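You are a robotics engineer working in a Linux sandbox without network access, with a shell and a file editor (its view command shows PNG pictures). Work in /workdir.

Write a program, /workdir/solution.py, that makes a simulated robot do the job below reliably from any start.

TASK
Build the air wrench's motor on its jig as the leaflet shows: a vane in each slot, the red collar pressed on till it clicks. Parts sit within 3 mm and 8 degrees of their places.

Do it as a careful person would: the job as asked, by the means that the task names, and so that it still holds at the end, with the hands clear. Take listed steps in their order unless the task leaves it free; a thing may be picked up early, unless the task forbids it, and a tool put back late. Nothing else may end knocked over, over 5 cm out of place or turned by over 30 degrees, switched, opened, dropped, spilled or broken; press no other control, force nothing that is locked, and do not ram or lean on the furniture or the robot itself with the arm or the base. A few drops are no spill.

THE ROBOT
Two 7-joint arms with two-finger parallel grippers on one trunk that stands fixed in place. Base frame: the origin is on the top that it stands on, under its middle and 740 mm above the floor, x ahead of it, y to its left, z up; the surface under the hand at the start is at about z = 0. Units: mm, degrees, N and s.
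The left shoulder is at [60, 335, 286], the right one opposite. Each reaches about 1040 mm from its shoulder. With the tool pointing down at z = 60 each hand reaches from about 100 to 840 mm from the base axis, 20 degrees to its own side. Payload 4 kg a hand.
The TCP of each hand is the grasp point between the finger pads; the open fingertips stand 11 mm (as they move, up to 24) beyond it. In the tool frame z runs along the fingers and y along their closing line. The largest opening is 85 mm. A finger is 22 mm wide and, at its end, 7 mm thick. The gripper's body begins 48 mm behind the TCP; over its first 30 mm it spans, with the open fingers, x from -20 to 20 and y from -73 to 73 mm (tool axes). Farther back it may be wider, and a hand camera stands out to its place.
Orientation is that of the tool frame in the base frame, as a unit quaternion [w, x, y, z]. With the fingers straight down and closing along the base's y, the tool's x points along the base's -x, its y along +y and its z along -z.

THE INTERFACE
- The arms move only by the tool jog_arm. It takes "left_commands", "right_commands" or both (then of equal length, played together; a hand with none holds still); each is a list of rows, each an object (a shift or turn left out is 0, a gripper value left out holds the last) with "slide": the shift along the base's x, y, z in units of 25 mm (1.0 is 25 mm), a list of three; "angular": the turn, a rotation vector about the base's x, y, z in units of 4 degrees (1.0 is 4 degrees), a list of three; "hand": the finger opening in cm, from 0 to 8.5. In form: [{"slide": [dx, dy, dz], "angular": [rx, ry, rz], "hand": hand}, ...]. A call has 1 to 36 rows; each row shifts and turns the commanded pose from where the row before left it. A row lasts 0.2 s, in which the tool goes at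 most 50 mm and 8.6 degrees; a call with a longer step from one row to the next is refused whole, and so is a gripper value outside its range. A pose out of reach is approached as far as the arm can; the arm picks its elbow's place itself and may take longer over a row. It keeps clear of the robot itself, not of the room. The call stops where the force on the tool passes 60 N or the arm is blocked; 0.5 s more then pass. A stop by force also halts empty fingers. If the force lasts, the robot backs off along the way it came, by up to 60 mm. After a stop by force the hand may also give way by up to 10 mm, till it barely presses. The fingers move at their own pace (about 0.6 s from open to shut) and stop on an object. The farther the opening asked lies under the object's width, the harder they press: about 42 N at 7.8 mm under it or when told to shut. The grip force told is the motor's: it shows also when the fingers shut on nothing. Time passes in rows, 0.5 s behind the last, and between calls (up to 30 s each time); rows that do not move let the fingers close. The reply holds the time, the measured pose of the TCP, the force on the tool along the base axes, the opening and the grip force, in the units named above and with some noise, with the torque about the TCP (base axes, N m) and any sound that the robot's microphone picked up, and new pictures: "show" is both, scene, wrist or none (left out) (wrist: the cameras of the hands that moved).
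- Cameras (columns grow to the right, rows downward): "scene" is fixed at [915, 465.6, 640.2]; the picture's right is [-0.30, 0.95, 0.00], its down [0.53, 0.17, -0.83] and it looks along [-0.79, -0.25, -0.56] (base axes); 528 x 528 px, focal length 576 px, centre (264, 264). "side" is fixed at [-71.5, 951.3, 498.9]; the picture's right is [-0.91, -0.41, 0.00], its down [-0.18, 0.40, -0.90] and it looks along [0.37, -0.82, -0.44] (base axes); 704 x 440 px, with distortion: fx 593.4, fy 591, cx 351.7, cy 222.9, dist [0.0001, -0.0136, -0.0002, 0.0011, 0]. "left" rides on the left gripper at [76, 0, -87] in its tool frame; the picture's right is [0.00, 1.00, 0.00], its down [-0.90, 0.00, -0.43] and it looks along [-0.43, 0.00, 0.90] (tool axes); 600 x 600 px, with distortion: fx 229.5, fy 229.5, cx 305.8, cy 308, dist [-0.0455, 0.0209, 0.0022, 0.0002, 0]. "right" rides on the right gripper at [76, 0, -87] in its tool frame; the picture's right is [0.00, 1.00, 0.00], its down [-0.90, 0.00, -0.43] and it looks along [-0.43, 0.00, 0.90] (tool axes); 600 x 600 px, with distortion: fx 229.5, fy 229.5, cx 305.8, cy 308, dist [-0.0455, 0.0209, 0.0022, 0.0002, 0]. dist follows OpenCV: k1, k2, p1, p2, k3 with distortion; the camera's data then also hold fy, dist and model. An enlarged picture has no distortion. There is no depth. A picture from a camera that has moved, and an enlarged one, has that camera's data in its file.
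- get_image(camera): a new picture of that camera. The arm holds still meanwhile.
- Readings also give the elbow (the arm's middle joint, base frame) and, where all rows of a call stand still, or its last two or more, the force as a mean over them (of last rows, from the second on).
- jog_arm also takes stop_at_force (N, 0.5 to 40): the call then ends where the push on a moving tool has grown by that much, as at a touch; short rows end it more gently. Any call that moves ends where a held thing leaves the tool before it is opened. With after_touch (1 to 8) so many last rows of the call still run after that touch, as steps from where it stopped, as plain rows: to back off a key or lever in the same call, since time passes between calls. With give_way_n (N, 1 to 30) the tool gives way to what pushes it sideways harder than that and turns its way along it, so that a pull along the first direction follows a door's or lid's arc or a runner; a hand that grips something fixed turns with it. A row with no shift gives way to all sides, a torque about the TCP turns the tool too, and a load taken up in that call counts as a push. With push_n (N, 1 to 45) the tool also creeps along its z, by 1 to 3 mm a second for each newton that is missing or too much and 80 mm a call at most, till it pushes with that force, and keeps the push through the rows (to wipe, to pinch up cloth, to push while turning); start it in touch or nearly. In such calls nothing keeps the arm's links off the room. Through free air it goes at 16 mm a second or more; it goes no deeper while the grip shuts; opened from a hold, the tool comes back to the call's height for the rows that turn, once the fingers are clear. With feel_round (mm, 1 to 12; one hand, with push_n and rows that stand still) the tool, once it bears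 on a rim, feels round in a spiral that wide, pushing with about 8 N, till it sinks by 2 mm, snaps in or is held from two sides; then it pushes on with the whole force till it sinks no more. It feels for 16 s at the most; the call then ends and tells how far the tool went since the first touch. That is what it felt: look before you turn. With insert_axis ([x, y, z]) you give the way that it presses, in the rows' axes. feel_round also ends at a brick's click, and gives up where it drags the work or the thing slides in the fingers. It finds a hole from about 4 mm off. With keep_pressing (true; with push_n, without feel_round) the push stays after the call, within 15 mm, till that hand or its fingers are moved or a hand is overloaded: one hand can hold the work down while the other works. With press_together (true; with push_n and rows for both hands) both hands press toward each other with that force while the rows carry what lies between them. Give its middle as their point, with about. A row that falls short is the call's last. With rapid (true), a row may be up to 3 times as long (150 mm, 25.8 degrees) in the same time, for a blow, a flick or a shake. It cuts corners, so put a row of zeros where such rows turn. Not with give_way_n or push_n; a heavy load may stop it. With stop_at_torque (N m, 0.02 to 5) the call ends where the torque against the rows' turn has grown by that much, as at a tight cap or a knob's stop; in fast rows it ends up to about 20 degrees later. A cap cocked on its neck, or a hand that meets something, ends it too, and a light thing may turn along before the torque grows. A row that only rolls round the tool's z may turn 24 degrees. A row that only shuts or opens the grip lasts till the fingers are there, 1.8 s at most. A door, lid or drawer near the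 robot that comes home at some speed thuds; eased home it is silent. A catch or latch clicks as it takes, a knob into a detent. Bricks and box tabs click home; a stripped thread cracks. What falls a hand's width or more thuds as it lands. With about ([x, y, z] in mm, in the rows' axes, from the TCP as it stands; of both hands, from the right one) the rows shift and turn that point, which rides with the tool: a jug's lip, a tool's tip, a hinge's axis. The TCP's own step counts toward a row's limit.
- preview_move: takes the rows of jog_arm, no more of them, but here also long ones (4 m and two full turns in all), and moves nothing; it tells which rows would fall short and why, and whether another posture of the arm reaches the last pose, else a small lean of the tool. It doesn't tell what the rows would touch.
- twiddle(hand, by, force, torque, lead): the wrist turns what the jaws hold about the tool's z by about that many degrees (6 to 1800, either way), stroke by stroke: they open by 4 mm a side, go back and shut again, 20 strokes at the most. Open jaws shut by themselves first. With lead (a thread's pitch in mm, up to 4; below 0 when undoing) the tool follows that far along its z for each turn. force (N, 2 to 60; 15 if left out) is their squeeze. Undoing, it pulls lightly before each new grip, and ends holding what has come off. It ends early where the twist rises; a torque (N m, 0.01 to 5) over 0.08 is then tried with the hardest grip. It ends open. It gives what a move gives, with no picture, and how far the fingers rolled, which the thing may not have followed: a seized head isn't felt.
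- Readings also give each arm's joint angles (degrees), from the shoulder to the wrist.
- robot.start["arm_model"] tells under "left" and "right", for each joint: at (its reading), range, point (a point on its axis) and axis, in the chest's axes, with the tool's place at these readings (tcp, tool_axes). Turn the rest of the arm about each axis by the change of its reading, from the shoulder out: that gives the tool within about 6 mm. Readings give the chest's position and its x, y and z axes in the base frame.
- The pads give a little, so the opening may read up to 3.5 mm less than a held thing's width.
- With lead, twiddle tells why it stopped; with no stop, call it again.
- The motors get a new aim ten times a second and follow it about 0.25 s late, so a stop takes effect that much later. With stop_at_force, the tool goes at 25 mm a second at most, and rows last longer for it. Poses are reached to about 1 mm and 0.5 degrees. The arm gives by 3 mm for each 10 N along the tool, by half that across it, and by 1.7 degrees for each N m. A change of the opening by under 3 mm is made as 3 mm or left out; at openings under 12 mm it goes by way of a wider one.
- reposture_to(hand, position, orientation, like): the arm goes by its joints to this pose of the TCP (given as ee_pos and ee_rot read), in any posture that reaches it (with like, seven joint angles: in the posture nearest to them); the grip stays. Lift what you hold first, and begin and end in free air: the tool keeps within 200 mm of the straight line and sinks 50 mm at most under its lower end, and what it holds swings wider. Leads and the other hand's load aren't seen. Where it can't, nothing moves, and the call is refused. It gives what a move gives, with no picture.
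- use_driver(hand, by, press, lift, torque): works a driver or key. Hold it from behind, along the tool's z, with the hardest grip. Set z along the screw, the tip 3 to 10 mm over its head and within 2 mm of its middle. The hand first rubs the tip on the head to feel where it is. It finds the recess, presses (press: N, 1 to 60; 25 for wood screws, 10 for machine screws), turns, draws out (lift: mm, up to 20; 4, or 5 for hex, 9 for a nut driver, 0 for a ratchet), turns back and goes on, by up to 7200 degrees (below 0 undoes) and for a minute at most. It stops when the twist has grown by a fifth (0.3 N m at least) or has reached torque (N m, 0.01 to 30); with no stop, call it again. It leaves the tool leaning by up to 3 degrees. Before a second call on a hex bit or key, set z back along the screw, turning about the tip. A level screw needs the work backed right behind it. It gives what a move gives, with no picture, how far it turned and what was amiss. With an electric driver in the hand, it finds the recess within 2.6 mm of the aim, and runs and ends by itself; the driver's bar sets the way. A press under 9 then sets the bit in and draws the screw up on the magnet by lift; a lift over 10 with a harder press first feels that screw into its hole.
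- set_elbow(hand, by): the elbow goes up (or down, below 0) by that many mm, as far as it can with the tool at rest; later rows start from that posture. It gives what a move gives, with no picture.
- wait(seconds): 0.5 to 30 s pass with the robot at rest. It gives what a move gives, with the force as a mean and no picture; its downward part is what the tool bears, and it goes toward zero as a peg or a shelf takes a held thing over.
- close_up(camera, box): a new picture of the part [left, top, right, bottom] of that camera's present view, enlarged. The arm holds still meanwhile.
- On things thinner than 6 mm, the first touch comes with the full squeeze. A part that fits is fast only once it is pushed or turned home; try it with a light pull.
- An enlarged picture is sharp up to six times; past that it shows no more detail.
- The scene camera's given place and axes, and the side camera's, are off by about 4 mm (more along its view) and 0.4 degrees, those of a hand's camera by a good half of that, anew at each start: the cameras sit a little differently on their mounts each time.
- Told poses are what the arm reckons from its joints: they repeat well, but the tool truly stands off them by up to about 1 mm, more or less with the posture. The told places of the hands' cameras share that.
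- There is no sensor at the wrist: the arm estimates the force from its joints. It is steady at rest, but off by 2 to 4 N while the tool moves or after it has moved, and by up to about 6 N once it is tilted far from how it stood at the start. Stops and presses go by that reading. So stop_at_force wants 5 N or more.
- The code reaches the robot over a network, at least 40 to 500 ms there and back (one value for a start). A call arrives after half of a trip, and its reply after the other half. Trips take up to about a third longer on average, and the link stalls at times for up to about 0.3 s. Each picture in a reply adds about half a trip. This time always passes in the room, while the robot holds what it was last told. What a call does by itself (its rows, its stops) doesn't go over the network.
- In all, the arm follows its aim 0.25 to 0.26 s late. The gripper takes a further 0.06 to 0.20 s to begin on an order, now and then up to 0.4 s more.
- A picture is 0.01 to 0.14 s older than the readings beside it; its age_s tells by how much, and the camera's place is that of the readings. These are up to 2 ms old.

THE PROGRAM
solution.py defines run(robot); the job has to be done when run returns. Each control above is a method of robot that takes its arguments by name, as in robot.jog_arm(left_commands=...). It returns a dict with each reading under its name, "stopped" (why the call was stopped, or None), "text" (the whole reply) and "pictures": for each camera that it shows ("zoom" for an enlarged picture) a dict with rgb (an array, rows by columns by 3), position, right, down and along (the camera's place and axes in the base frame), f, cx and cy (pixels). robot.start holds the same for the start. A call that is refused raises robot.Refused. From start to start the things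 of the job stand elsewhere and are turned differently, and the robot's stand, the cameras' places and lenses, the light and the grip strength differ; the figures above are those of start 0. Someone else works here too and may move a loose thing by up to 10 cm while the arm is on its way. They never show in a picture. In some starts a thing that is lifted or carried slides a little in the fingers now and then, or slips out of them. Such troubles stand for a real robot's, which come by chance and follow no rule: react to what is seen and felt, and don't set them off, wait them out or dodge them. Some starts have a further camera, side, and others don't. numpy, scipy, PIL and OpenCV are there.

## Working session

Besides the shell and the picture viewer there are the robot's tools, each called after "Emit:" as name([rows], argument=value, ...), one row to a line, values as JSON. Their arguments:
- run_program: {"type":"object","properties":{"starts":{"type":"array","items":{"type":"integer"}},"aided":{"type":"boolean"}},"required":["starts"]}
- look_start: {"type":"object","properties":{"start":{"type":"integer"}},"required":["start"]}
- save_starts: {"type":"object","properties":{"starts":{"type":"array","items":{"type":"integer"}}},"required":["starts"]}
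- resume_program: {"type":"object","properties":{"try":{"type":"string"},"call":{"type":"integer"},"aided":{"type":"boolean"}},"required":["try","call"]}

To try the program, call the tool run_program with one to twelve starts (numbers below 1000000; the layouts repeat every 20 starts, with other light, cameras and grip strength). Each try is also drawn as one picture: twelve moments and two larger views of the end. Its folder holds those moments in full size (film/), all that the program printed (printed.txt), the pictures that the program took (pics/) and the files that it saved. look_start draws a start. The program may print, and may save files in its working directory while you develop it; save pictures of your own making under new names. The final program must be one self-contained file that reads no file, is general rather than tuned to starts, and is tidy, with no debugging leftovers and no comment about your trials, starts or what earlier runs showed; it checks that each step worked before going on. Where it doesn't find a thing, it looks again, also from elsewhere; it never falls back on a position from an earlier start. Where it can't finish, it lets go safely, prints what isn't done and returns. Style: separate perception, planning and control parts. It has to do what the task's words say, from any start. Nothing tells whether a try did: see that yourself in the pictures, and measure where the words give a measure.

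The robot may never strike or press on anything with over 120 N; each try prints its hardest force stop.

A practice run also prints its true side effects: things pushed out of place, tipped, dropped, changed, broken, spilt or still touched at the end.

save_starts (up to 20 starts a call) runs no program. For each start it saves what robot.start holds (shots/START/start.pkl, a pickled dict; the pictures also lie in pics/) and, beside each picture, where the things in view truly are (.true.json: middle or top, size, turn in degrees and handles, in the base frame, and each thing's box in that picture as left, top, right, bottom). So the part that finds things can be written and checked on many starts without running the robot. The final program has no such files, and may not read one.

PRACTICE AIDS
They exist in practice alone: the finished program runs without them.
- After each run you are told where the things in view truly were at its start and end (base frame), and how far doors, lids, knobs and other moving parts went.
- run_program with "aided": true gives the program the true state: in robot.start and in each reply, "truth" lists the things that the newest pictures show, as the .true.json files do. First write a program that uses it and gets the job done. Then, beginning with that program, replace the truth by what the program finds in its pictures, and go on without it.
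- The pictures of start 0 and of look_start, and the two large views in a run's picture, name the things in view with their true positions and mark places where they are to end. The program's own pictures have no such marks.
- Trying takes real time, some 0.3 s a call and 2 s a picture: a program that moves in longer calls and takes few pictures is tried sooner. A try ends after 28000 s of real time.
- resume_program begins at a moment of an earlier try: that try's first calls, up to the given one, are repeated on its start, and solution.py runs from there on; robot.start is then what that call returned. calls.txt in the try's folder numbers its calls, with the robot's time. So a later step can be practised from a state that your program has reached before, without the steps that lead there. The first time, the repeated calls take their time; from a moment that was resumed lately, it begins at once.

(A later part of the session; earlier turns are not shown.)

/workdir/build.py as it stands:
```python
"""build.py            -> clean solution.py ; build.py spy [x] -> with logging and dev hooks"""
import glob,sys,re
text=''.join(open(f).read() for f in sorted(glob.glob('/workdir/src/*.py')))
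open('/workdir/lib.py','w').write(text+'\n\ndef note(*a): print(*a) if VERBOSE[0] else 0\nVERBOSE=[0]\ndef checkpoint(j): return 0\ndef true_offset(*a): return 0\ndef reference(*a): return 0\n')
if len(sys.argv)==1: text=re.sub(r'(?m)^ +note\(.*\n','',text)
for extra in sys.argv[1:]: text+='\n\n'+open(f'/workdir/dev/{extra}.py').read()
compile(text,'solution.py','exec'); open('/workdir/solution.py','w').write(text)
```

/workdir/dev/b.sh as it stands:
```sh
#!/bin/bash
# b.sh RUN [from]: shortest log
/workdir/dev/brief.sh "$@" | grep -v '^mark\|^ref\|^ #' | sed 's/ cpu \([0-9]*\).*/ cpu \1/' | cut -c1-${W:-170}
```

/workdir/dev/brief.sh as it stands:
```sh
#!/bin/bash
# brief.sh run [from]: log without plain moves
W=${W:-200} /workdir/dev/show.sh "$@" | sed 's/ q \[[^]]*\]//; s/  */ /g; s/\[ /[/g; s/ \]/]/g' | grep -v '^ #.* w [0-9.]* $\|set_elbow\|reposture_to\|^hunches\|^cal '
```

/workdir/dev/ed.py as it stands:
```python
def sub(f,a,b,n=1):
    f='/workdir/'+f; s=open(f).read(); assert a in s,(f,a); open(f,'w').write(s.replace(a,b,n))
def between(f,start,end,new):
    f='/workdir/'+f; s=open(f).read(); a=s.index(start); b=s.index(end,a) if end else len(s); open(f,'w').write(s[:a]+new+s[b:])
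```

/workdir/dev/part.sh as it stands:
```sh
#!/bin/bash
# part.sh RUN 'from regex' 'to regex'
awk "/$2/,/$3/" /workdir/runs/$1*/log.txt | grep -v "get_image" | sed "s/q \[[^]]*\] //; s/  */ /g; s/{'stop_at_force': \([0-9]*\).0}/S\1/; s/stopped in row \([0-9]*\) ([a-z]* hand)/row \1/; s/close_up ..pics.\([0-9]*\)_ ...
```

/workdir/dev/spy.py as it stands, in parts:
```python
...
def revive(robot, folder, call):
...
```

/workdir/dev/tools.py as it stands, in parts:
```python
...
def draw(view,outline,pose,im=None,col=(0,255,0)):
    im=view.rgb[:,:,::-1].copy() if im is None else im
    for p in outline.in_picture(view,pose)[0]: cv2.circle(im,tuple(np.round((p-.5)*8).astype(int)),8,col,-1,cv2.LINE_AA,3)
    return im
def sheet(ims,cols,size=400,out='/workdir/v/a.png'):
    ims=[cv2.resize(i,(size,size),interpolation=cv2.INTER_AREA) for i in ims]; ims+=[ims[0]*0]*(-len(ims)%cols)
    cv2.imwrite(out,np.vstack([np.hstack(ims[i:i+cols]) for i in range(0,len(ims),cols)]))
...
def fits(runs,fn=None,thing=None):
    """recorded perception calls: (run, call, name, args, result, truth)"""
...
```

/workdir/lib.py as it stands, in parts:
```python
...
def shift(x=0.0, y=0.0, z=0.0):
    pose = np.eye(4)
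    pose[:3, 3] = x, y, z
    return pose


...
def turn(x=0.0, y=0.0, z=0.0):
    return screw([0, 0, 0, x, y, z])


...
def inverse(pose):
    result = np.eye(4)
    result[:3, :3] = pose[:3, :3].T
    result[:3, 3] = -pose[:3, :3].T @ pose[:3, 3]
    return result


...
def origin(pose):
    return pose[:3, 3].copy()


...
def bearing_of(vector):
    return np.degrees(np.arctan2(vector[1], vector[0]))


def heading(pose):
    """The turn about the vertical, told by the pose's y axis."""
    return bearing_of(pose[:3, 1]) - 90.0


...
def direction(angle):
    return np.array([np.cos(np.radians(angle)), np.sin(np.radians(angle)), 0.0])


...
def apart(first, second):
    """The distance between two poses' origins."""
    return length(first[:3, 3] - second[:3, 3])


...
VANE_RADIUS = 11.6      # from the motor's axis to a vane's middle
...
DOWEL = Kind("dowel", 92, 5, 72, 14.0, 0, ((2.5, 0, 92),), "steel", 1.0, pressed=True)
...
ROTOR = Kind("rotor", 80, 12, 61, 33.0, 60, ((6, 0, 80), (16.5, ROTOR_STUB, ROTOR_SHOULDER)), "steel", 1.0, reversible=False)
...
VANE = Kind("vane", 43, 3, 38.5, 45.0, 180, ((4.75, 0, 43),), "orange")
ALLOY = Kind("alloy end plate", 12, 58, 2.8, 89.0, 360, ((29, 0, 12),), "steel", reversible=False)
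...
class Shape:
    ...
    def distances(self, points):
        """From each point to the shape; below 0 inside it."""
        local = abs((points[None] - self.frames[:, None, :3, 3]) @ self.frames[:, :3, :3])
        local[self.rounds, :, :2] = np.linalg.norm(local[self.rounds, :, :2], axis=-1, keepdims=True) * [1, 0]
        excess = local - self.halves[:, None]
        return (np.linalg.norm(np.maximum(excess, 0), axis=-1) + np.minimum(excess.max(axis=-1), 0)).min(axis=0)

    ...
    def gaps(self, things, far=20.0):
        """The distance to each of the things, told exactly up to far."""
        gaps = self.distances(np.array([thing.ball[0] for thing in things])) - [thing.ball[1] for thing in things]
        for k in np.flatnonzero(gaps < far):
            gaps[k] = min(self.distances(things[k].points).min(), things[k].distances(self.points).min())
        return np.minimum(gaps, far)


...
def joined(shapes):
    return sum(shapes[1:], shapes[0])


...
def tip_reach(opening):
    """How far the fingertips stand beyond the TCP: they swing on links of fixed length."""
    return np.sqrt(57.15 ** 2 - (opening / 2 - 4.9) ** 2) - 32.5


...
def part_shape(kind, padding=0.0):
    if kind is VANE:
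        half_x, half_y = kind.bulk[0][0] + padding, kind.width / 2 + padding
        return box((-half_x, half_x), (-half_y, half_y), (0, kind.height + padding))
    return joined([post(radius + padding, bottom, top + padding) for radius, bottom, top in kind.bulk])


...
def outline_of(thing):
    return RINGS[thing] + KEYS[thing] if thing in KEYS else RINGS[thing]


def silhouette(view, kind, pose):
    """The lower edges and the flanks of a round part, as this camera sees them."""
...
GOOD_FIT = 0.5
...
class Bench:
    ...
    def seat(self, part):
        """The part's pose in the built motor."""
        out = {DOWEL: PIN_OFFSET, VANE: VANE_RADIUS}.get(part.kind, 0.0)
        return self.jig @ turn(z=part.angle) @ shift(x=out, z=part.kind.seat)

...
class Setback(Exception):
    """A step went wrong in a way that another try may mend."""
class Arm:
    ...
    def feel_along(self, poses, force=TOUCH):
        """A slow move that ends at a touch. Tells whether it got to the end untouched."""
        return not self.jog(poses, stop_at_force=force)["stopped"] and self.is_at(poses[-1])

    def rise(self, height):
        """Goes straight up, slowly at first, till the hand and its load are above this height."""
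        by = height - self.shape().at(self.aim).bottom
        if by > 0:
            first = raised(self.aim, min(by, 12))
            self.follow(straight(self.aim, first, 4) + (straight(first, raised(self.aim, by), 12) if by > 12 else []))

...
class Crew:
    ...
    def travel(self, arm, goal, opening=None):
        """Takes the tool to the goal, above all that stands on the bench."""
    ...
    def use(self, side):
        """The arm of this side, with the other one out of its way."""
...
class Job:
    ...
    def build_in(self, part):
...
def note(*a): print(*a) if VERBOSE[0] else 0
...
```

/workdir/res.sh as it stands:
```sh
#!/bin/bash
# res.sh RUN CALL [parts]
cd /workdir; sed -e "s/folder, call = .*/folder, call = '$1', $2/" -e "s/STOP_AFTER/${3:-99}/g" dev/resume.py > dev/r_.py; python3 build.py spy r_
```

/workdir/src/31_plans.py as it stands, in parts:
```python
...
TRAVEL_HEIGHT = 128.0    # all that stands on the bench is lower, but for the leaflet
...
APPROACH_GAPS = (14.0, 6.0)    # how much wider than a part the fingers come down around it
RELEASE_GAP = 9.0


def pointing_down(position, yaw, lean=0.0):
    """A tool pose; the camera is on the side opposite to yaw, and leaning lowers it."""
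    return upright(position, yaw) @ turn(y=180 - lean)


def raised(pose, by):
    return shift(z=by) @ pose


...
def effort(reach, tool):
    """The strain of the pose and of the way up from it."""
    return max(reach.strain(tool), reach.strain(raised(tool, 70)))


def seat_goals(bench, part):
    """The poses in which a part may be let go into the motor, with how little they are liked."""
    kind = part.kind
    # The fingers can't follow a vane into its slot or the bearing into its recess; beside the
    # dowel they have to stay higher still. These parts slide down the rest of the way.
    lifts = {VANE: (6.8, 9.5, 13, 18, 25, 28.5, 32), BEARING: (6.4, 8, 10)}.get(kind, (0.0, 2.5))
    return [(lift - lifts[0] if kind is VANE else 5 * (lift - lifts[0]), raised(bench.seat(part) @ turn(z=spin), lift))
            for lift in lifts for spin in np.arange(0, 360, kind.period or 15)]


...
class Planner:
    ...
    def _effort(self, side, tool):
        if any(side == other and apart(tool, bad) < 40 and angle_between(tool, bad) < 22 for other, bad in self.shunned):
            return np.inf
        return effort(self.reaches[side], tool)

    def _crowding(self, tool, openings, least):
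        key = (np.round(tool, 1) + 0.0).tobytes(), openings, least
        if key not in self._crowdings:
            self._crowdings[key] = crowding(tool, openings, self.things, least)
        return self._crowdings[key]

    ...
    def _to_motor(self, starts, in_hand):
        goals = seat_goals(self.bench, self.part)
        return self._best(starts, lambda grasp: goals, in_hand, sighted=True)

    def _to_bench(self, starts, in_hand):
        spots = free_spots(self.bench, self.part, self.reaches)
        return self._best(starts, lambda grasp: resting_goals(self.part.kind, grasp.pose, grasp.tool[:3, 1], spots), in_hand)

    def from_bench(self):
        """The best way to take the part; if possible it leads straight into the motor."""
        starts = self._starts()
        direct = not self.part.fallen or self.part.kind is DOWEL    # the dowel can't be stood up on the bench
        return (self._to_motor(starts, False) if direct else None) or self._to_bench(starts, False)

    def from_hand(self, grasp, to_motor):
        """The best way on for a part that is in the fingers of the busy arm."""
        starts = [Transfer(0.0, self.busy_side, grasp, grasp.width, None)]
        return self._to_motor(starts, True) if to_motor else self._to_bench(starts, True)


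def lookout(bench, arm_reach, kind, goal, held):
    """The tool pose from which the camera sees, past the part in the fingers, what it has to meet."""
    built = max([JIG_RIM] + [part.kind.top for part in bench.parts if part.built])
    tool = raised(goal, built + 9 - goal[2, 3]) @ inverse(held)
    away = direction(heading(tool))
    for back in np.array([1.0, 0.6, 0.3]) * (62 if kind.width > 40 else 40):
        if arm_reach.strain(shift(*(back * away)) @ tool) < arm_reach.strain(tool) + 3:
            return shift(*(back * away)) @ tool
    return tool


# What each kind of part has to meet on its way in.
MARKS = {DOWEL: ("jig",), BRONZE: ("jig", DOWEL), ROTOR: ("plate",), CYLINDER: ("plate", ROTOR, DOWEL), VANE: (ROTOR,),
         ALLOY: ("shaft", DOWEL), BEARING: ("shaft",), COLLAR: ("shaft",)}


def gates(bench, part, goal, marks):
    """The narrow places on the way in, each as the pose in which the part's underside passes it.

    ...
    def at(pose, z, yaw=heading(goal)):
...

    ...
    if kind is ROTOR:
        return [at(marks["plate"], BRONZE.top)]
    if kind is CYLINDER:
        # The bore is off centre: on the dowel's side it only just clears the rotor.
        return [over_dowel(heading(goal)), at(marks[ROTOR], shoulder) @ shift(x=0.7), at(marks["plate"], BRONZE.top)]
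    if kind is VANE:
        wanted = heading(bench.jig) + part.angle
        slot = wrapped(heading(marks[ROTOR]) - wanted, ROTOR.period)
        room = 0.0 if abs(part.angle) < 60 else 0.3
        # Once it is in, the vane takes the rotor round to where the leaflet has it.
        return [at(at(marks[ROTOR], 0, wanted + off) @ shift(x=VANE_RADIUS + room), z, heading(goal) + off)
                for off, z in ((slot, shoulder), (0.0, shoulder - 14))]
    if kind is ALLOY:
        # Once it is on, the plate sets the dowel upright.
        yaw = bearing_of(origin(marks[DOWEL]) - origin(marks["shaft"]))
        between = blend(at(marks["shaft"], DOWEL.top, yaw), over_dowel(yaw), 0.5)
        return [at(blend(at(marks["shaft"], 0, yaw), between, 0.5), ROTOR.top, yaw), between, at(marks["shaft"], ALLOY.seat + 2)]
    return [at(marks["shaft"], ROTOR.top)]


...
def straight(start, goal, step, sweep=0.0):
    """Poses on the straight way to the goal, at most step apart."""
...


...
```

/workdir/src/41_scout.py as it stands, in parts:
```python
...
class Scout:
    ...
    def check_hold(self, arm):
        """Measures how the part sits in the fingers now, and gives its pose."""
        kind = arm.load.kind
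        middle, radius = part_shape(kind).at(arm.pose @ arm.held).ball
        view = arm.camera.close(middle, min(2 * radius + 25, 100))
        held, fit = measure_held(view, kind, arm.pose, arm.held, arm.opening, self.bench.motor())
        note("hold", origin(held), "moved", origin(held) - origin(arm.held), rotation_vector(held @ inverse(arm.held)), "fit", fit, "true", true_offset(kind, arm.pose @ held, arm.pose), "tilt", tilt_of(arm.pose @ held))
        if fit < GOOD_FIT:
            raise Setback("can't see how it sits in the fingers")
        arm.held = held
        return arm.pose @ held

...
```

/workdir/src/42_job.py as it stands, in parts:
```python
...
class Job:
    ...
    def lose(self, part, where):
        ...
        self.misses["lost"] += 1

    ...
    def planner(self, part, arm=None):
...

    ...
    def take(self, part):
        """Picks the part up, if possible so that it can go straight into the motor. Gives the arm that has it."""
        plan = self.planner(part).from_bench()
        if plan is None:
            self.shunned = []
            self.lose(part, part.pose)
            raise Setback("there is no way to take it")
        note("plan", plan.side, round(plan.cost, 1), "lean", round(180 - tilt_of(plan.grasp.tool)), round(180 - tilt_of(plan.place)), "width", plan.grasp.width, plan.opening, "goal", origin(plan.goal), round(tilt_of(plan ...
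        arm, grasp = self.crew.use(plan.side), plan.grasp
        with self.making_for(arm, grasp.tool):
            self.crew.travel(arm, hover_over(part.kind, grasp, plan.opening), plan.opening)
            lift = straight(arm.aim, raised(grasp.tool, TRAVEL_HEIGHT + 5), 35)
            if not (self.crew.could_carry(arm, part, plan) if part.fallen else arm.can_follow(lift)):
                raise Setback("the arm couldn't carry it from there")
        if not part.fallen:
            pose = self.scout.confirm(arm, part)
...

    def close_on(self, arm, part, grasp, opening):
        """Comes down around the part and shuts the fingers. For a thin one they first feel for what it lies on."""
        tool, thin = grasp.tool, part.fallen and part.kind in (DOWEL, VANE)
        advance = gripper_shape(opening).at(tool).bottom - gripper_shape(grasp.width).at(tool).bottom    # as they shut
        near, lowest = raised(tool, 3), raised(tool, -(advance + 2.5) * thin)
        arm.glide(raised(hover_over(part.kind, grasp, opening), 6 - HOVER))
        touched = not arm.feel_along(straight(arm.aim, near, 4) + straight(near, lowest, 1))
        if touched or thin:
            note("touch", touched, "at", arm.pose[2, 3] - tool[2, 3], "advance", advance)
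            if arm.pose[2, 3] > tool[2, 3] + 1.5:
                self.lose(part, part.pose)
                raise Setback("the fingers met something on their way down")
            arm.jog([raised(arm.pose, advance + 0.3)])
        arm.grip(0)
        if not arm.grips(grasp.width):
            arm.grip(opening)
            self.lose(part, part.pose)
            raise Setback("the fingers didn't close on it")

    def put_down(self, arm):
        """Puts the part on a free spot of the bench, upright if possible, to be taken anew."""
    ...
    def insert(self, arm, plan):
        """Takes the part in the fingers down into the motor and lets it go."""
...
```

```bash
cd /workdir && python3 - <<'E'
import sys; sys.path.insert(0,'dev')
from ed import *
sub('src/31_plans.py','''        return self._to_motor(starts, True) if to_motor else self._to_bench(starts, True)
''','''        return self._to_motor(starts, True) if to_motor else self._to_bench(starts, True)

    def shove(self):
        """The best push of a fallen part into the open with shut fingers: the arm's side and two tool poses, or None."""
        part, found = self.part, []
        shape, middle = part_shape(part.kind).at(part.pose), part.kind.middle(part.pose)
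        tightest = min(shape.gaps(self.things).min(), 0.0) - 1.5
        for spin, far, aside, flank in product(range(0, 360, 45), (30, 70, 110), (0, 10, -10), (90, -90)):
            bearing = bearing_of(part.pose[:3, 2]) + spin
            way = direction(bearing)
            behind = middle + (((shape.points - middle) @ way).min() - 16) * way
            start = pointing_down([*behind[:2], shape.bottom + 1 + tip_reach(0)], bearing + flank) @ shift(x=aside)
            steps = [shift(*(each * way)) for each in np.linspace(0, far, far // 15 + 1)]
            tight = max(self._crowding(step @ start, (0,), 0.3) for step in steps)
            if tight < np.inf and all(shape.at(step).gaps(self.things).min() > tightest for step in steps):
                room = np.minimum(joined(self.things).distances(shape.at(steps[-1]).points), 20).mean()
                found += [(tight / 2 + far / 25 - room + max(self._effort(side, start), effort(reach, steps[-1] @ start)),
                           side, start, steps[-1] @ start) for side, reach in self.reaches.items()]
        best = min(found, key=lambda each: each[0], default=(np.inf,))
        return best[1:] if best[0] < np.inf else None
''')
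sub('src/42_job.py','''        plan = self.planner(part).from_bench()
        if plan is None:
            self.shunned = []
            self.lose(part, part.pose)
            raise Setback("there is no way to take it")
''','''        plan = self.planner(part).from_bench() if self.misses["grasp"] < 3 else None
        if plan is None:
            self.shunned, self.misses["grasp"] = [], 0
            self.shove(part)
            raise Setback("there is no way to take it")
''')
sub('src/42_job.py','''    def close_on(self''','''    def shove(self, part):
        """Pushes a fallen part to where there is more room around it. It has to be looked for afterwards."""
        push = self.planner(part).shove() if part.fallen else None
        self.lose(part, part.pose)
        if push is not None:
            side, start, end = push
            note("shove", side, origin(start), origin(end))
            arm = self.crew.use(side)
            self.crew.travel(arm, raised(start, 25), 0)
            arm.feel_along(straight(arm.aim, start, 3) + straight(start, end, 5))
            self.last_seen = shift(*(origin(arm.pose) - origin(start))[:2]) @ self.last_seen
            arm.rise(TRAVEL_HEIGHT)

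    def close_on(self''')
sub('src/42_job.py','''        near, lowest = raised(tool, 3), raised(tool, -(advance + 2.5) * thin)
''','''        near, lowest = raised(tool, 3), raised(tool, -(advance + 2.5) * thin)
        self.misses["grasp"] += 1
''')
sub('src/42_job.py','''            raise Setback("the fingers didn't close on it")
''','''            raise Setback("the fingers didn't close on it")
        self.misses["grasp"] = 0
''')
between('src/31_plans.py','''        room = 0.0 if abs(part.angle) < 60''','''    if kind is ALLOY:''','''        room, lean = (0.0, 0.0) if abs(part.angle) < 60 else (0.3, VANE_LEAN)
        # Once it is in, the vane takes the rotor round to where the leaflet has it. Where the bore leaves room,
        # it leans out a little: when it lands it then rocks against the slot's bottom, not away from it.
        return [at(marks[ROTOR], z, wanted + off) @ shift(x=VANE_RADIUS + room) @ turn(y=out) @ turn(z=heading(goal) - wanted)
                for off, z, out in ((slot, shoulder, 0.0), (0.0, shoulder - 14, lean))]
''')
sub('src/31_plans.py','RELEASE_GAP = 9.0\n','RELEASE_GAP = 9.0\nVANE_LEAN = 2.5\n')
E
cat dev/x.py; grep -h "^mark" runs/03[4-7]*/log.txt | awk '{print $2}' | sort | uniq -c; python3 - <<'E'
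import re,glob,numpy as np,collections
D=collections.defaultdict(list)
for f in glob.glob('/workdir/runs/03[4-7]*/log.txt'):
    for l in open(f):
        if l.startswith('== '): cur=l.split()[1]
        if l.startswith('mark'):
            n=[float(x) for x in re.findall(r'-?\d+\.?\d*',l)]
            D[l.split()[1],cur].append(round(np.hypot(n[0],n[1]),1))
for k,v in D.items(): print(k,len(v),np.array(sorted(v)[-8:]))
E
```

```text
def run(robot):
    spy = Spy(robot)
    job = revive(spy, "037_start16", 525)
    arm = job.crew.arms[job.crew.busy]; jig = job.bench.jig
    def look(tag):
        arm.camera.close(origin(jig) + [0, 0, 89], 80)
        T = spy.last_truth; rotor = next(t for t in T if "slotted" in t["name"])
        vs = [np.subtract(t["centre"], rotor["centre"])[:2] for t in T if "vane" in t["name"]]
        print(tag, "F", arm.force, "rotor", rotor["centre"], rotor["yaw"], rotor["tilt"], sorted((round(bearing_of(v)), round(length(v), 1)) for v in vs))
    az = bearing_of(origin(jig) - arm.reach.shoulder)
    tool = pointing_down([*origin(jig)[:2], 107.5 + tip_reach(12)], az + 180)
    job.crew.travel(arm, raised(tool, 20), 22)
    tool[:2, 3] = job.scout.sight(arm, "shaft")[:2, 3]
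    look("start")
    arm.glide(tool); arm.grip(0)
    at = 0
    for to in (25, 50, 0, -25, -50, 0, 60, 120, 60, 0, -60, -120, 0):
        goal = shift(*origin(tool)) @ turn(z=to) @ shift(*-origin(tool)) @ tool
        n = int(abs(to - at) / 3)
        r = arm.jog([shift(*origin(tool)) @ turn(z=a) @ shift(*-origin(tool)) @ tool for a in np.linspace(at, to, n + 1)[1:]])
        at = to; look(f"{to} Tz {r[arm.side + '_ft_torque'][2]}")
    arm.grip(22); arm.rise(128); look("end")
     52 dowel
     31 jig
     40 plate
     99 rotor
     73 shaft
('jig', 'dowel') 16 [0.2 0.2 0.3 0.3 0.3 0.4 0.4 0.5]
('jig', 'bronze') 15 [0.3 0.4 0.4 0.4 0.4 0.4 0.6 0.6]
('dowel', 'bronze') 15 [1.8 1.9 1.9 2.  2.2 2.5 2.7 2.9]
('plate', 'rotor') 14 [0.4 0.5 0.5 0.5 0.6 0.6 0.6 1. ]
('plate', 'cylinder') 26 [0.6 0.6 0.6 0.7 0.7 0.7 0.8 0.8]
('rotor', 'cylinder') 26 [0.9 0.9 1.  1.  1.  1.  1.1 1.1]
('dowel', 'cylinder') 26 [1.5 1.6 1.8 1.8 2.2 2.6 3.6 3.8]
('rotor', 'vane') 73 [1.  1.  1.  1.  1.1 1.1 1.2 1.3]
('shaft', 'alloy') 11 [0.6 0.7 0.7 0.8 0.8 0.9 0.9 1.4]
('dowel', 'alloy') 11 [1.7 1.8 1.9 1.9 2.  2.1 2.2 2.6]
('shaft', 'bearing') 46 [2.9 3.  3.  3.2 3.7 4.1 4.2 4.8]
('shaft', 'collar') 16 [0.7 0.8 0.8 0.8 0.8 0.9 1.1 1.9]
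```

```bash
cd /workdir && python3 - <<'E'
import sys; sys.path.insert(0,'dev')
from ed import *
sub('src/41_scout.py','''        if fit < GOOD_FIT:
            raise Setback(f"can't see the {getattr(mark, 'name', mark)}")
''','''        if fit < GOOD_FIT or (mark is not DOWEL and apart(pose, expected) > 2.5):
            raise Setback(f"can't see the {getattr(mark, 'name', mark)} in its place")
''')
E
cat > dev/x.py <<'E'
def run(robot):
    global VANE_LEAN
    folder, call, lean = open("/workdir/dev/at.txt").read().split(); VANE_LEAN = float(lean)
    job = revive(Spy(robot), folder, int(call))
    vanes = [p for p in job.bench.parts if p.kind is VANE]
    for p, a in zip(vanes, (90, -90, 150, -150, 30, -30)): p.angle = a
    for p in vanes[:4]:
        job.build_in(p)
        print("VANE", p.angle, "lean", VANE_LEAN, "out", origin(inverse(job.bench.seat(p)) @ p.pose))
E
echo "037_start16 206 2.5" > dev/at.txt; python3 build.py spy x; for r in runs/03[57]*; do echo $r $(grep -m1 "^== vane" $r/log.txt | cut -c1-25); done
```

```text
runs/035_start3 == vane 30 @185 cpu 11 do
runs/035_start5 == vane 30 @194 cpu 14 do
runs/035_start6 == vane 30 @173 cpu 13 do
runs/035_start7 == vane 30 @175 cpu 12 do
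runs/035_start8
runs/035_start9 == vane 30 @174 cpu 13 do
runs/037_start12 == vane 30 @188 cpu 12 do
runs/037_start15
runs/037_start16 == vane 30 @206 cpu 12 do
runs/037_start17 == vane 30 @182 cpu 12 do
runs/037_start18 == vane 30 @303 cpu 34 do
runs/037_start19
```

Emit:
resume_program(try="037_start16", call=206, aided=true)

```text
start 16: the program ran to its end; ended at 513 s after 102 calls; force stops 0; side effects: none; picture: runs/041_start16/film.png
truly, at the start (base frame, mm): long dowel middle [315.0, 160.0, 54.0], turned -90.0 degrees; bronze end plate middle [29.0, -106.0, 8.0], turned -81.0 degrees; slotted rotor middle [244.0, 307.0, 40.0], turned 84.0 degrees; motor cylinder middle [217.0, 146.0, 24.0], turned 70.0 degrees; fibre vane middle [200.0, -110.0, 30.0], turned -90.0 degrees; fibre vane middle [200.0, -140.0, 30.0], turned -90.0 degrees; fibre vane middle [200.0, -170.0, 30.0], turned -90.0 degrees; fibre vane middle [200.0, -200.0, 30.0], turned -90.0 degrees; fibre vane middle [200.0, -230.0, 30.0], turned -90.0 degrees; fibre vane middle [200.0, -260.0, 30.0], turned -90.0 degrees; alloy end plate middle [111.0, 43.0, 6.0], turned 133.0 degrees; rotor bearing middle [135.0, -220.0, 4.0], turned 144.0 degrees; snap collar middle [391.0, -255.0, 5.0], turned 24.0 degrees; leaflet middle [500.0, 42.0, 133.0], turned -96.0 degrees; tool oil tin middle [607.0, -550.0, 55.0], turned -76.0 degrees
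truly, at the end (base frame, mm): long dowel middle [268.0, 10.0, 60.0], turned -89.0 degrees; bronze end plate middle [245.0, 10.0, 38.0], turned -90.0 degrees; slotted rotor middle [245.0, 10.0, 73.0], turned 89.0 degrees; motor cylinder middle [245.0, 10.0, 66.0], turned -88.0 degrees; fibre vane middle [246.0, 21.0, 67.0], turned -91.0 degrees; fibre vane middle [244.0, -2.0, 67.0], turned -92.0 degrees; fibre vane middle [235.0, 15.0, 67.0], turned -32.0 degrees; fibre vane middle [233.0, 3.0, 67.0], turned -150.0 degrees; fibre vane middle [200.0, -230.0, 30.0], turned -90.0 degrees; fibre vane middle [200.0, -260.0, 30.0], turned -90.0 degrees; alloy end plate middle [111.0, 43.0, 6.0], turned 133.0 degrees; rotor bearing middle [135.0, -220.0, 4.0], turned 144.0 degrees; snap collar middle [391.0, -255.0, 5.0], turned 24.0 degrees; leaflet middle [500.0, 42.0, 133.0], turned -96.0 degrees
VANE 90 lean 2.5 out [ 0.05 -0.24  0.  ]
VANE -90 lean 2.5 out [ 0.8  -0.95  0.  ]
VANE 150 lean 2.5 out [-0.53 -0.43  0.  ]
vane: it slipped out of the fingers
VANE -150 lean 2.5 out [2.62 0.23 0.  ]
```

```bash
cd /workdir && W=200 dev/b.sh 041 | grep -v "^confirm\|^plan"; W=150 dev/part.sh 041 '^== vane -90' '^seat' | tail -12
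```

```text
== vane 90 @206 cpu 1
hold [-7.93 -0.35 63.24] moved [-0.05 -0.35 0.43] [0.49 -0.08 -0.] fit 1.0 true ([-0.5,-0.3,-0.0],1) tilt 0.41
lowered [246.1 20.52 50.98] [245.26 21.75 51.8]
seat [0.05 -0.24 0.] [0. 0. -1.3] fit 1.0 colours 1.0
== vane -90 @229 cpu 1
hold [-8.41 0.49 62.62] moved [-0.43 0.49 -0.37] [-0.83 -0.6 -0.] fit 1.0 true ([-0.6,0.8,0.8],1) tilt 0.91
lowered [244.79 -2.02 53.85] [245.4 -2.17 54.5]
seat [0.8 -0.95 0.] [0. 0. -1.83] fit 1.0 colours 1.0
== vane 150 @258 cpu 3
hold [7.6 0.34 62.79] moved [-0.34 0.34 -0.04] [-0.43 -0.48 0.] fit 1.0 true ([-0.3,0.8,0.3],1) tilt 0.78
lowered [235.7 15.58 51.17] [235.04 15.76 51.8]
seat [-0.41 -0.1 0.] [0. 0. -3.79] fit 0.79 colours 0.06
seat [-0.53 -0.43 0.] [0. 0. -0.39] fit 0.96 colours 0.75
== vane -150 @284 cpu 4
hold [-8.11 0.34 65.18] moved [-0.02 0.34 2.21] [-0.38 -0.02 0.] fit 0.9 true ([0.1,0.6,0.0],0) tilt 0.16
SETBACK it slipped out of the fingers
== vane -150 @305 cpu 4
seat [2.62 0.23 0.] [0. 0. -2.11] fit 1.0 colours 0.91
 #249 t420.5 l n5 [245.2, -10.1, 184.5] F [-0.2, 0.1, 2.6] g 27.1 w 2.8 
 #250 t422.4 l n6 S7 [245.0, -9.7, 176.8] F [0.0, 1.8, 2.8] g 27.2 w 2.8 
 #251 t425.2 l n10 S7 [244.7, -10.0, 153.5] F [0.5, 1.1, 3.9] g 27.1 w 2.8 
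 #252 t427.1 l n5 S7 [244.8, -10.4, 147.1] F [-2.0, -0.7, 3.2] g 26.9 w 2.8 
 #253 t429.5 l n8 S7 [245.3, -12.5, 138.8] F [-0.1, 1.0, 2.5] g 26.9 w 2.8 
 #254 t431.3 l n5 S7 [245.2, -12.4, 132.4] F [-0.2, 1.4, 2.1] g 27.1 w 2.8 
 #255 t433.7 l n8 S7 [244.5, -12.2, 116.2] F [1.1, -0.9, 4.3] g 27.0 w 2.8 
lowered [244.79 -2.02 53.85] [245.4 -2.17 54.5 ]
 #256 t434.9 l n1 1.2 [244.5, -12.2, 116.4] F [0.6, -0.6, 1.4] g 0.1 w 12.0 
 #257 t436.8 l n6 [245.0, -12.3, 152.9] F [0.7, 1.1, -0.2] g 0.1 w 12.0 
 #258 pic 299
seat [ 0.8 -0.95 0. ] [ 0. 0. -1.83] fit 1.0 colours 1.0
```

```bash
cd /workdir && python3 - <<'E'
import sys; sys.path.insert(0,'dev')
from ed import *
sub('src/31_plans.py','''    return [(lift - lifts[0] if kind is VANE else 5 * (lift - lifts[0]), raised''','''    return [((2 if kind is VANE else 5) * (lift - lifts[0]), raised''')
E
./res.sh 037_start19 72 1
```

```text
(no output)
```

Emit:
resume_program(try="037_start19", call=72, aided=true)

```text
start 19: the program ran to its end; ended at 263 s after 96 calls; force stops 0; side effects: vm dowel is still touched; picture: runs/042_start19/film.png
truly, at the start (base frame, mm): long dowel middle [315.0, 160.0, 54.0], turned -90.0 degrees; bronze end plate middle [125.0, -11.0, 8.0], turned 171.0 degrees; slotted rotor middle [240.0, -64.0, 40.0], turned -62.0 degrees; motor cylinder middle [28.0, 193.0, 24.0], turned 71.0 degrees; fibre vane middle [200.0, -110.0, 30.0], turned -90.0 degrees; fibre vane middle [200.0, -140.0, 30.0], turned -90.0 degrees; fibre vane middle [200.0, -170.0, 30.0], turned -90.0 degrees; fibre vane middle [200.0, -200.0, 30.0], turned -90.0 degrees; fibre vane middle [200.0, -230.0, 30.0], turned -90.0 degrees; fibre vane middle [200.0, -260.0, 30.0], turned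 -90.0 degrees; alloy end plate middle [311.0, -145.0, 6.0], turned -100.0 degrees; rotor bearing middle [351.0, -22.0, 4.0], turned 93.0 degrees; snap collar middle [304.0, -373.0, 5.0], turned 90.0 degrees; leaflet middle [540.0, -107.0, 133.0], turned -88.0 degrees; tool oil tin middle [607.0, -550.0, 55.0], turned -76.0 degrees
truly, at the end (base frame, mm): long dowel middle [289.0, -24.0, 87.0], turned -176.0 degrees; bronze end plate middle [125.0, -11.0, 8.0], turned 171.0 degrees; slotted rotor middle [240.0, -64.0, 40.0], turned -62.0 degrees; motor cylinder middle [28.0, 193.0, 24.0], turned 71.0 degrees; fibre vane middle [200.0, -110.0, 30.0], turned -90.0 degrees; fibre vane middle [200.0, -140.0, 30.0], turned -90.0 degrees; fibre vane middle [200.0, -170.0, 30.0], turned -90.0 degrees; fibre vane middle [200.0, -200.0, 30.0], turned -90.0 degrees; fibre vane middle [200.0, -230.0, 30.0], turned -90.0 degrees; fibre vane middle [200.0, -260.0, 30.0], turned -90.0 degrees; alloy end plate middle [311.0, -145.0, 6.0], turned -100.0 degrees; rotor bearing middle [351.0, -22.0, 4.0], turned 93.0 degrees; snap collar middle [304.0, -373.0, 5.0], turned 90.0 degrees; leaflet middle [540.0, -107.0, 133.0], turned -88.0 degrees
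dowel: there is no way to take it
solution.py:1386: RuntimeWarning: invalid value encountered in arcsin
  kind, lowered = self.part.kind, max(0.0, -np.degrees(np.arcsin(tool[2, 0])))
dowel: it didn't go in
dowel: it isn't in the motor
dowel: it has slid too far in the fingers
Stopped there is no place to put the dowel down
```

```bash
cd /workdir && W=200 dev/b.sh 042 | head -60
```

```text
== dowel 0.0 @72 cpu 1
suspects [('dowel',[243.0,69.0,-0.0])]
inspect dowel [243.07 69.18 -0.] -> [242.6 69.56 2.5] axis [1. -0.01 0.] fit 0.51 true ([-0.6,0.4,-0.5],90)
shove right [304.7 78.88 25.44] [194.71 80.08 25.44]
SETBACK there is no way to take it
== dowel 0.0 @90 cpu 11
suspects [('dowel',[141.0,71.0,0.0])]
inspect dowel [141.35 70.68 0.] -> [143.89 70.39 2.5] axis [1. 0.01 -0.] fit 0.43 true ([-1.9,-0.4,-0.5],90)
plan right 3.2 lean 35 55 width 5.0 19.0 goal [268.16 10.16 14.] 0
touch False at -0.96 advance 0.11
hold [-49.43 1.55 62.8] moved [0.51 1.55 -1.62] [-1.92 0.66 -0.01] fit 0.93 true ([-2.6,0.0,3.4],180) tilt 1.24
hold [-50.72 0.28 63.91] moved [-1.29 -1.28 1.11] [1.09 -1.83 0.] fit 1.0 true ([0.5,0.3,-2.0],178) tilt 1.56
SETBACK it didn't go in
== dowel 0.0 @125 cpu 20
hold [-50.79 0.85 64.2] moved [-0.07 0.57 0.29] [-0.37 -0.1 0.] fit 0.94 true ([0.4,0.1,-2.7],180) tilt 0.52
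hold [-51.97 -0.2 62.43] moved [-1.18 -1.05 -1.77] [1.41 -1.61 -0.] fit 1.0 true ([1.2,0.3,-2.1],179) tilt 1.42
lowered [267.26 8.64 27.86] [267.28 10.4 14.]
touch -2.74
pressed -3 False
SETBACK it isn't in the motor
== dowel 0.0 @141 cpu 20
suspects [('dowel',[285.0,79.0,0.0])]
inspect dowel [285.09 79.39 0.] -> [284.16 80.17 2.5] axis [-0.62 0.78 0.] fit 0.45 true ([0.8,-1.2,-0.5],90)
plan right 5.0 lean 25 65 width 5.0 19.0 goal [268.16 10.16 14.] 0
touch False at -0.64 advance 0.12
hold [-57.34 1.07 47.08] moved [-1.16 1.07 -7.32] [-2.08 -2.12 0.01] fit 0.85 true ([-1.6,-0.1,5.8],180) tilt 2.28
SETBACK it has slid too far in the fingers
== dowel 0.0 @168 cpu 30
```

```bash
cd /workdir && cat > /tmp/v.py <<'E'
import sys; sys.path.insert(0,'/workdir/dev')
from tools import *
ims=[]
for run,n,name,args,res,tr in list(fits('042','measure_held','dowel'))+list(fits('037_start12','measure_held','dowel')):
    view,kind,tool,held,opening,screens=args
    im=view.rgb[:,:,::-1].copy()
    for h,col in ((held,(0,0,255)),(res[0],(0,255,0))):
        pose=tool@h; im=draw(view,outline_of(kind)+silhouette(view,kind,pose),pose,im,col)
    ims.append(im); print(n,[t for t in tr if 'dowel' in t['name']][0]['centre'],DOWEL.middle(tool@held),DOWEL.middle(tool@res[0]),origin(tool@res[0]), origin(view.pose))
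sheet(ims,3,600)
E
python3 /tmp/v.py; W=150 dev/part.sh 042 '^hold' '^SETBACK it isn' | grep -v pic | head -40
```

```text
117 [289.0, -24.0, 86.0] [288.25 -24.09  88.76] [289.6  -25.1   90.09] [290.04 -24.21  44.1 ] [312.82 -69.59 231.12]
123 [267.0, 12.0, 79.0] [267.53  12.04  79.16] [266.    13.    77.47] [266.22  11.76  31.49] [293.06 -30.08 220.23]
129 [290.0, -26.0, 90.0] [288.7  -24.78  88.41] [288.9  -24.33  88.18] [289.32 -24.35  42.19] [315.28 -71.88 230.47]
134 [268.0, 9.0, 76.0] [267.12  10.73  73.86] [267.19   9.78  73.85] [267.26   8.64  27.86] [295.53 -37.59 215.21]
168 [289.0, -24.0, 87.0] [288.3  -23.39  88.91] [291.34 -27.89  90.91] [292.82 -28.96  44.95] [322.43 -86.81 221.02]
76 [288.0, -137.0, 88.0] [ 288.4  -137.67   87.8 ] [ 288.35 -137.65   88.83] [ 288.11 -137.52   42.83] [ 355.09 -173.15  223.73]
hold [-49.43 1.55 62.8 ] moved [ 0.51 1.55 -1.62] [-1.92 0.66 -0.01] fit 0.93 true ([-2.6, 0.0, 3.4], 180) tilt 1.24
mark jig [-0.85 0.31 0. ] 0.01 fit 0.84
 #119 t182.3 r n5 [279.1, -8.2, 120.2] F [2.8, -1.1, -0.1] g 31.8 w 4.8 
 #120 t184.2 r n6 S14 [279.4, -8.3, 113.1] F [1.3, 0.4, 0.0] g 32.4 w 4.8 
 #121 t185.9 r n5 S14 [279.3, -8.1, 110.4] F [0.9, -1.5, 5.6] g 31.6 w 4.8 
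 #122 t187.3 r n8 S14 [279.2, -7.1, 109.8] F [2.2, -0.9, 0.1] g 32.0 w 4.8 row 4: TOUCH 
hold [-50.72 0.28 63.91] moved [-1.29 -1.28 1.11] [ 1.09 -1.83 0. ] fit 1.0 true ([0.5, 0.3, -2.0], 178) tilt 1.56
 #124 t189.2 r n4 [279.7, -9.7, 112.7] F [2.5, -0.8, -0.2] g 32.0 w 4.8 
 #125 t191.9 r n10 [279.6, -9.9, 200.0] F [2.6, -0.9, -2.0] g 31.4 w 4.8 
SETBACK it didn't go in
== dowel 0.0 @125 cpu 20 dow(22,-0,170 y-60 t179)
 #127 t193.6 r n4 [301.6, -46.1, 125.6] F [1.1, -0.1, 0.0] g 31.7 w 4.8 
 #128 t194.6 r n1 [301.6, -45.9, 120.2] F [2.5, -0.6, 0.0] g 31.4 w 4.8 
hold [-50.79 0.85 64.2 ] moved [-0.07 0.57 0.29] [-0.37 -0.1 0. ] fit 0.94 true ([0.4, 0.1, -2.7], 180) tilt 0.52
mark jig [-0.88 0.23 0. ] 0.02 fit 0.96
 #131 t197.0 r n5 [280.0, -12.0, 120.5] F [1.8, -0.9, -1.0] g 31.6 w 4.8 
 #132 t198.9 r n6 S14 [280.3, -11.9, 110.5] F [2.7, -1.2, -0.1] g 31.4 w 4.8 
 #133 t200.4 r n8 S14 [280.4, -10.9, 105.6] F [3.0, -1.0, 1.9] g 32.0 w 4.8 row 4: TOUCH 
hold [-51.97 -0.2 62.43] moved [-1.18 -1.05 -1.77] [ 1.41 -1.61 -0. ] fit 1.0 true ([1.2, 0.3, -2.1], 179) tilt 1.42
lowered [267.26 8.64 27.86] [267.28 10.4 14. ]
 #135 t201.8 r n1 1.4 [280.5, -11.0, 105.6] F [1.2, -1.0, 0.1] g 0.0 w 14.0 ['heard: thud']
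 #136 t203.7 r n6 [280.4, -11.6, 151.0] F [1.5, -0.6, -1.0] g 0.1 w 14.0 
 #138 t208.2 r n18 0.0 [268.3, 9.6, 152.4] F [0.0, -1.8, -1.5] g 28.1 w 0.0 
 #139 t209.7 r n4 [268.5, 10.2, 148.2] F [1.6, -2.3, -0.8] g 27.9 w 0.0 
 #140 t213.2 r n14 S7 [268.1, 9.9, 127.7] F [1.0, -0.2, 0.8] g 28.1 w 0.0 
touch -2.74
pressed -3 False
 #141 t214.9 r n5 [268.2, 9.6, 152.4] F [1.8, -1.7, -1.8] g 27.9 w 0.0 
SETBACK it isn't in the motor
hold [-57.34 1.07 47.08] moved [-1.16 1.07 -7.32] [-2.08 -2.12 0.01] fit 0.85 true ([-1.6, -0.1, 5.8], 180) tilt 2.28
SETBACK it has slid too far in the fingers
== dowel 0.0 @168 cpu 30 
```

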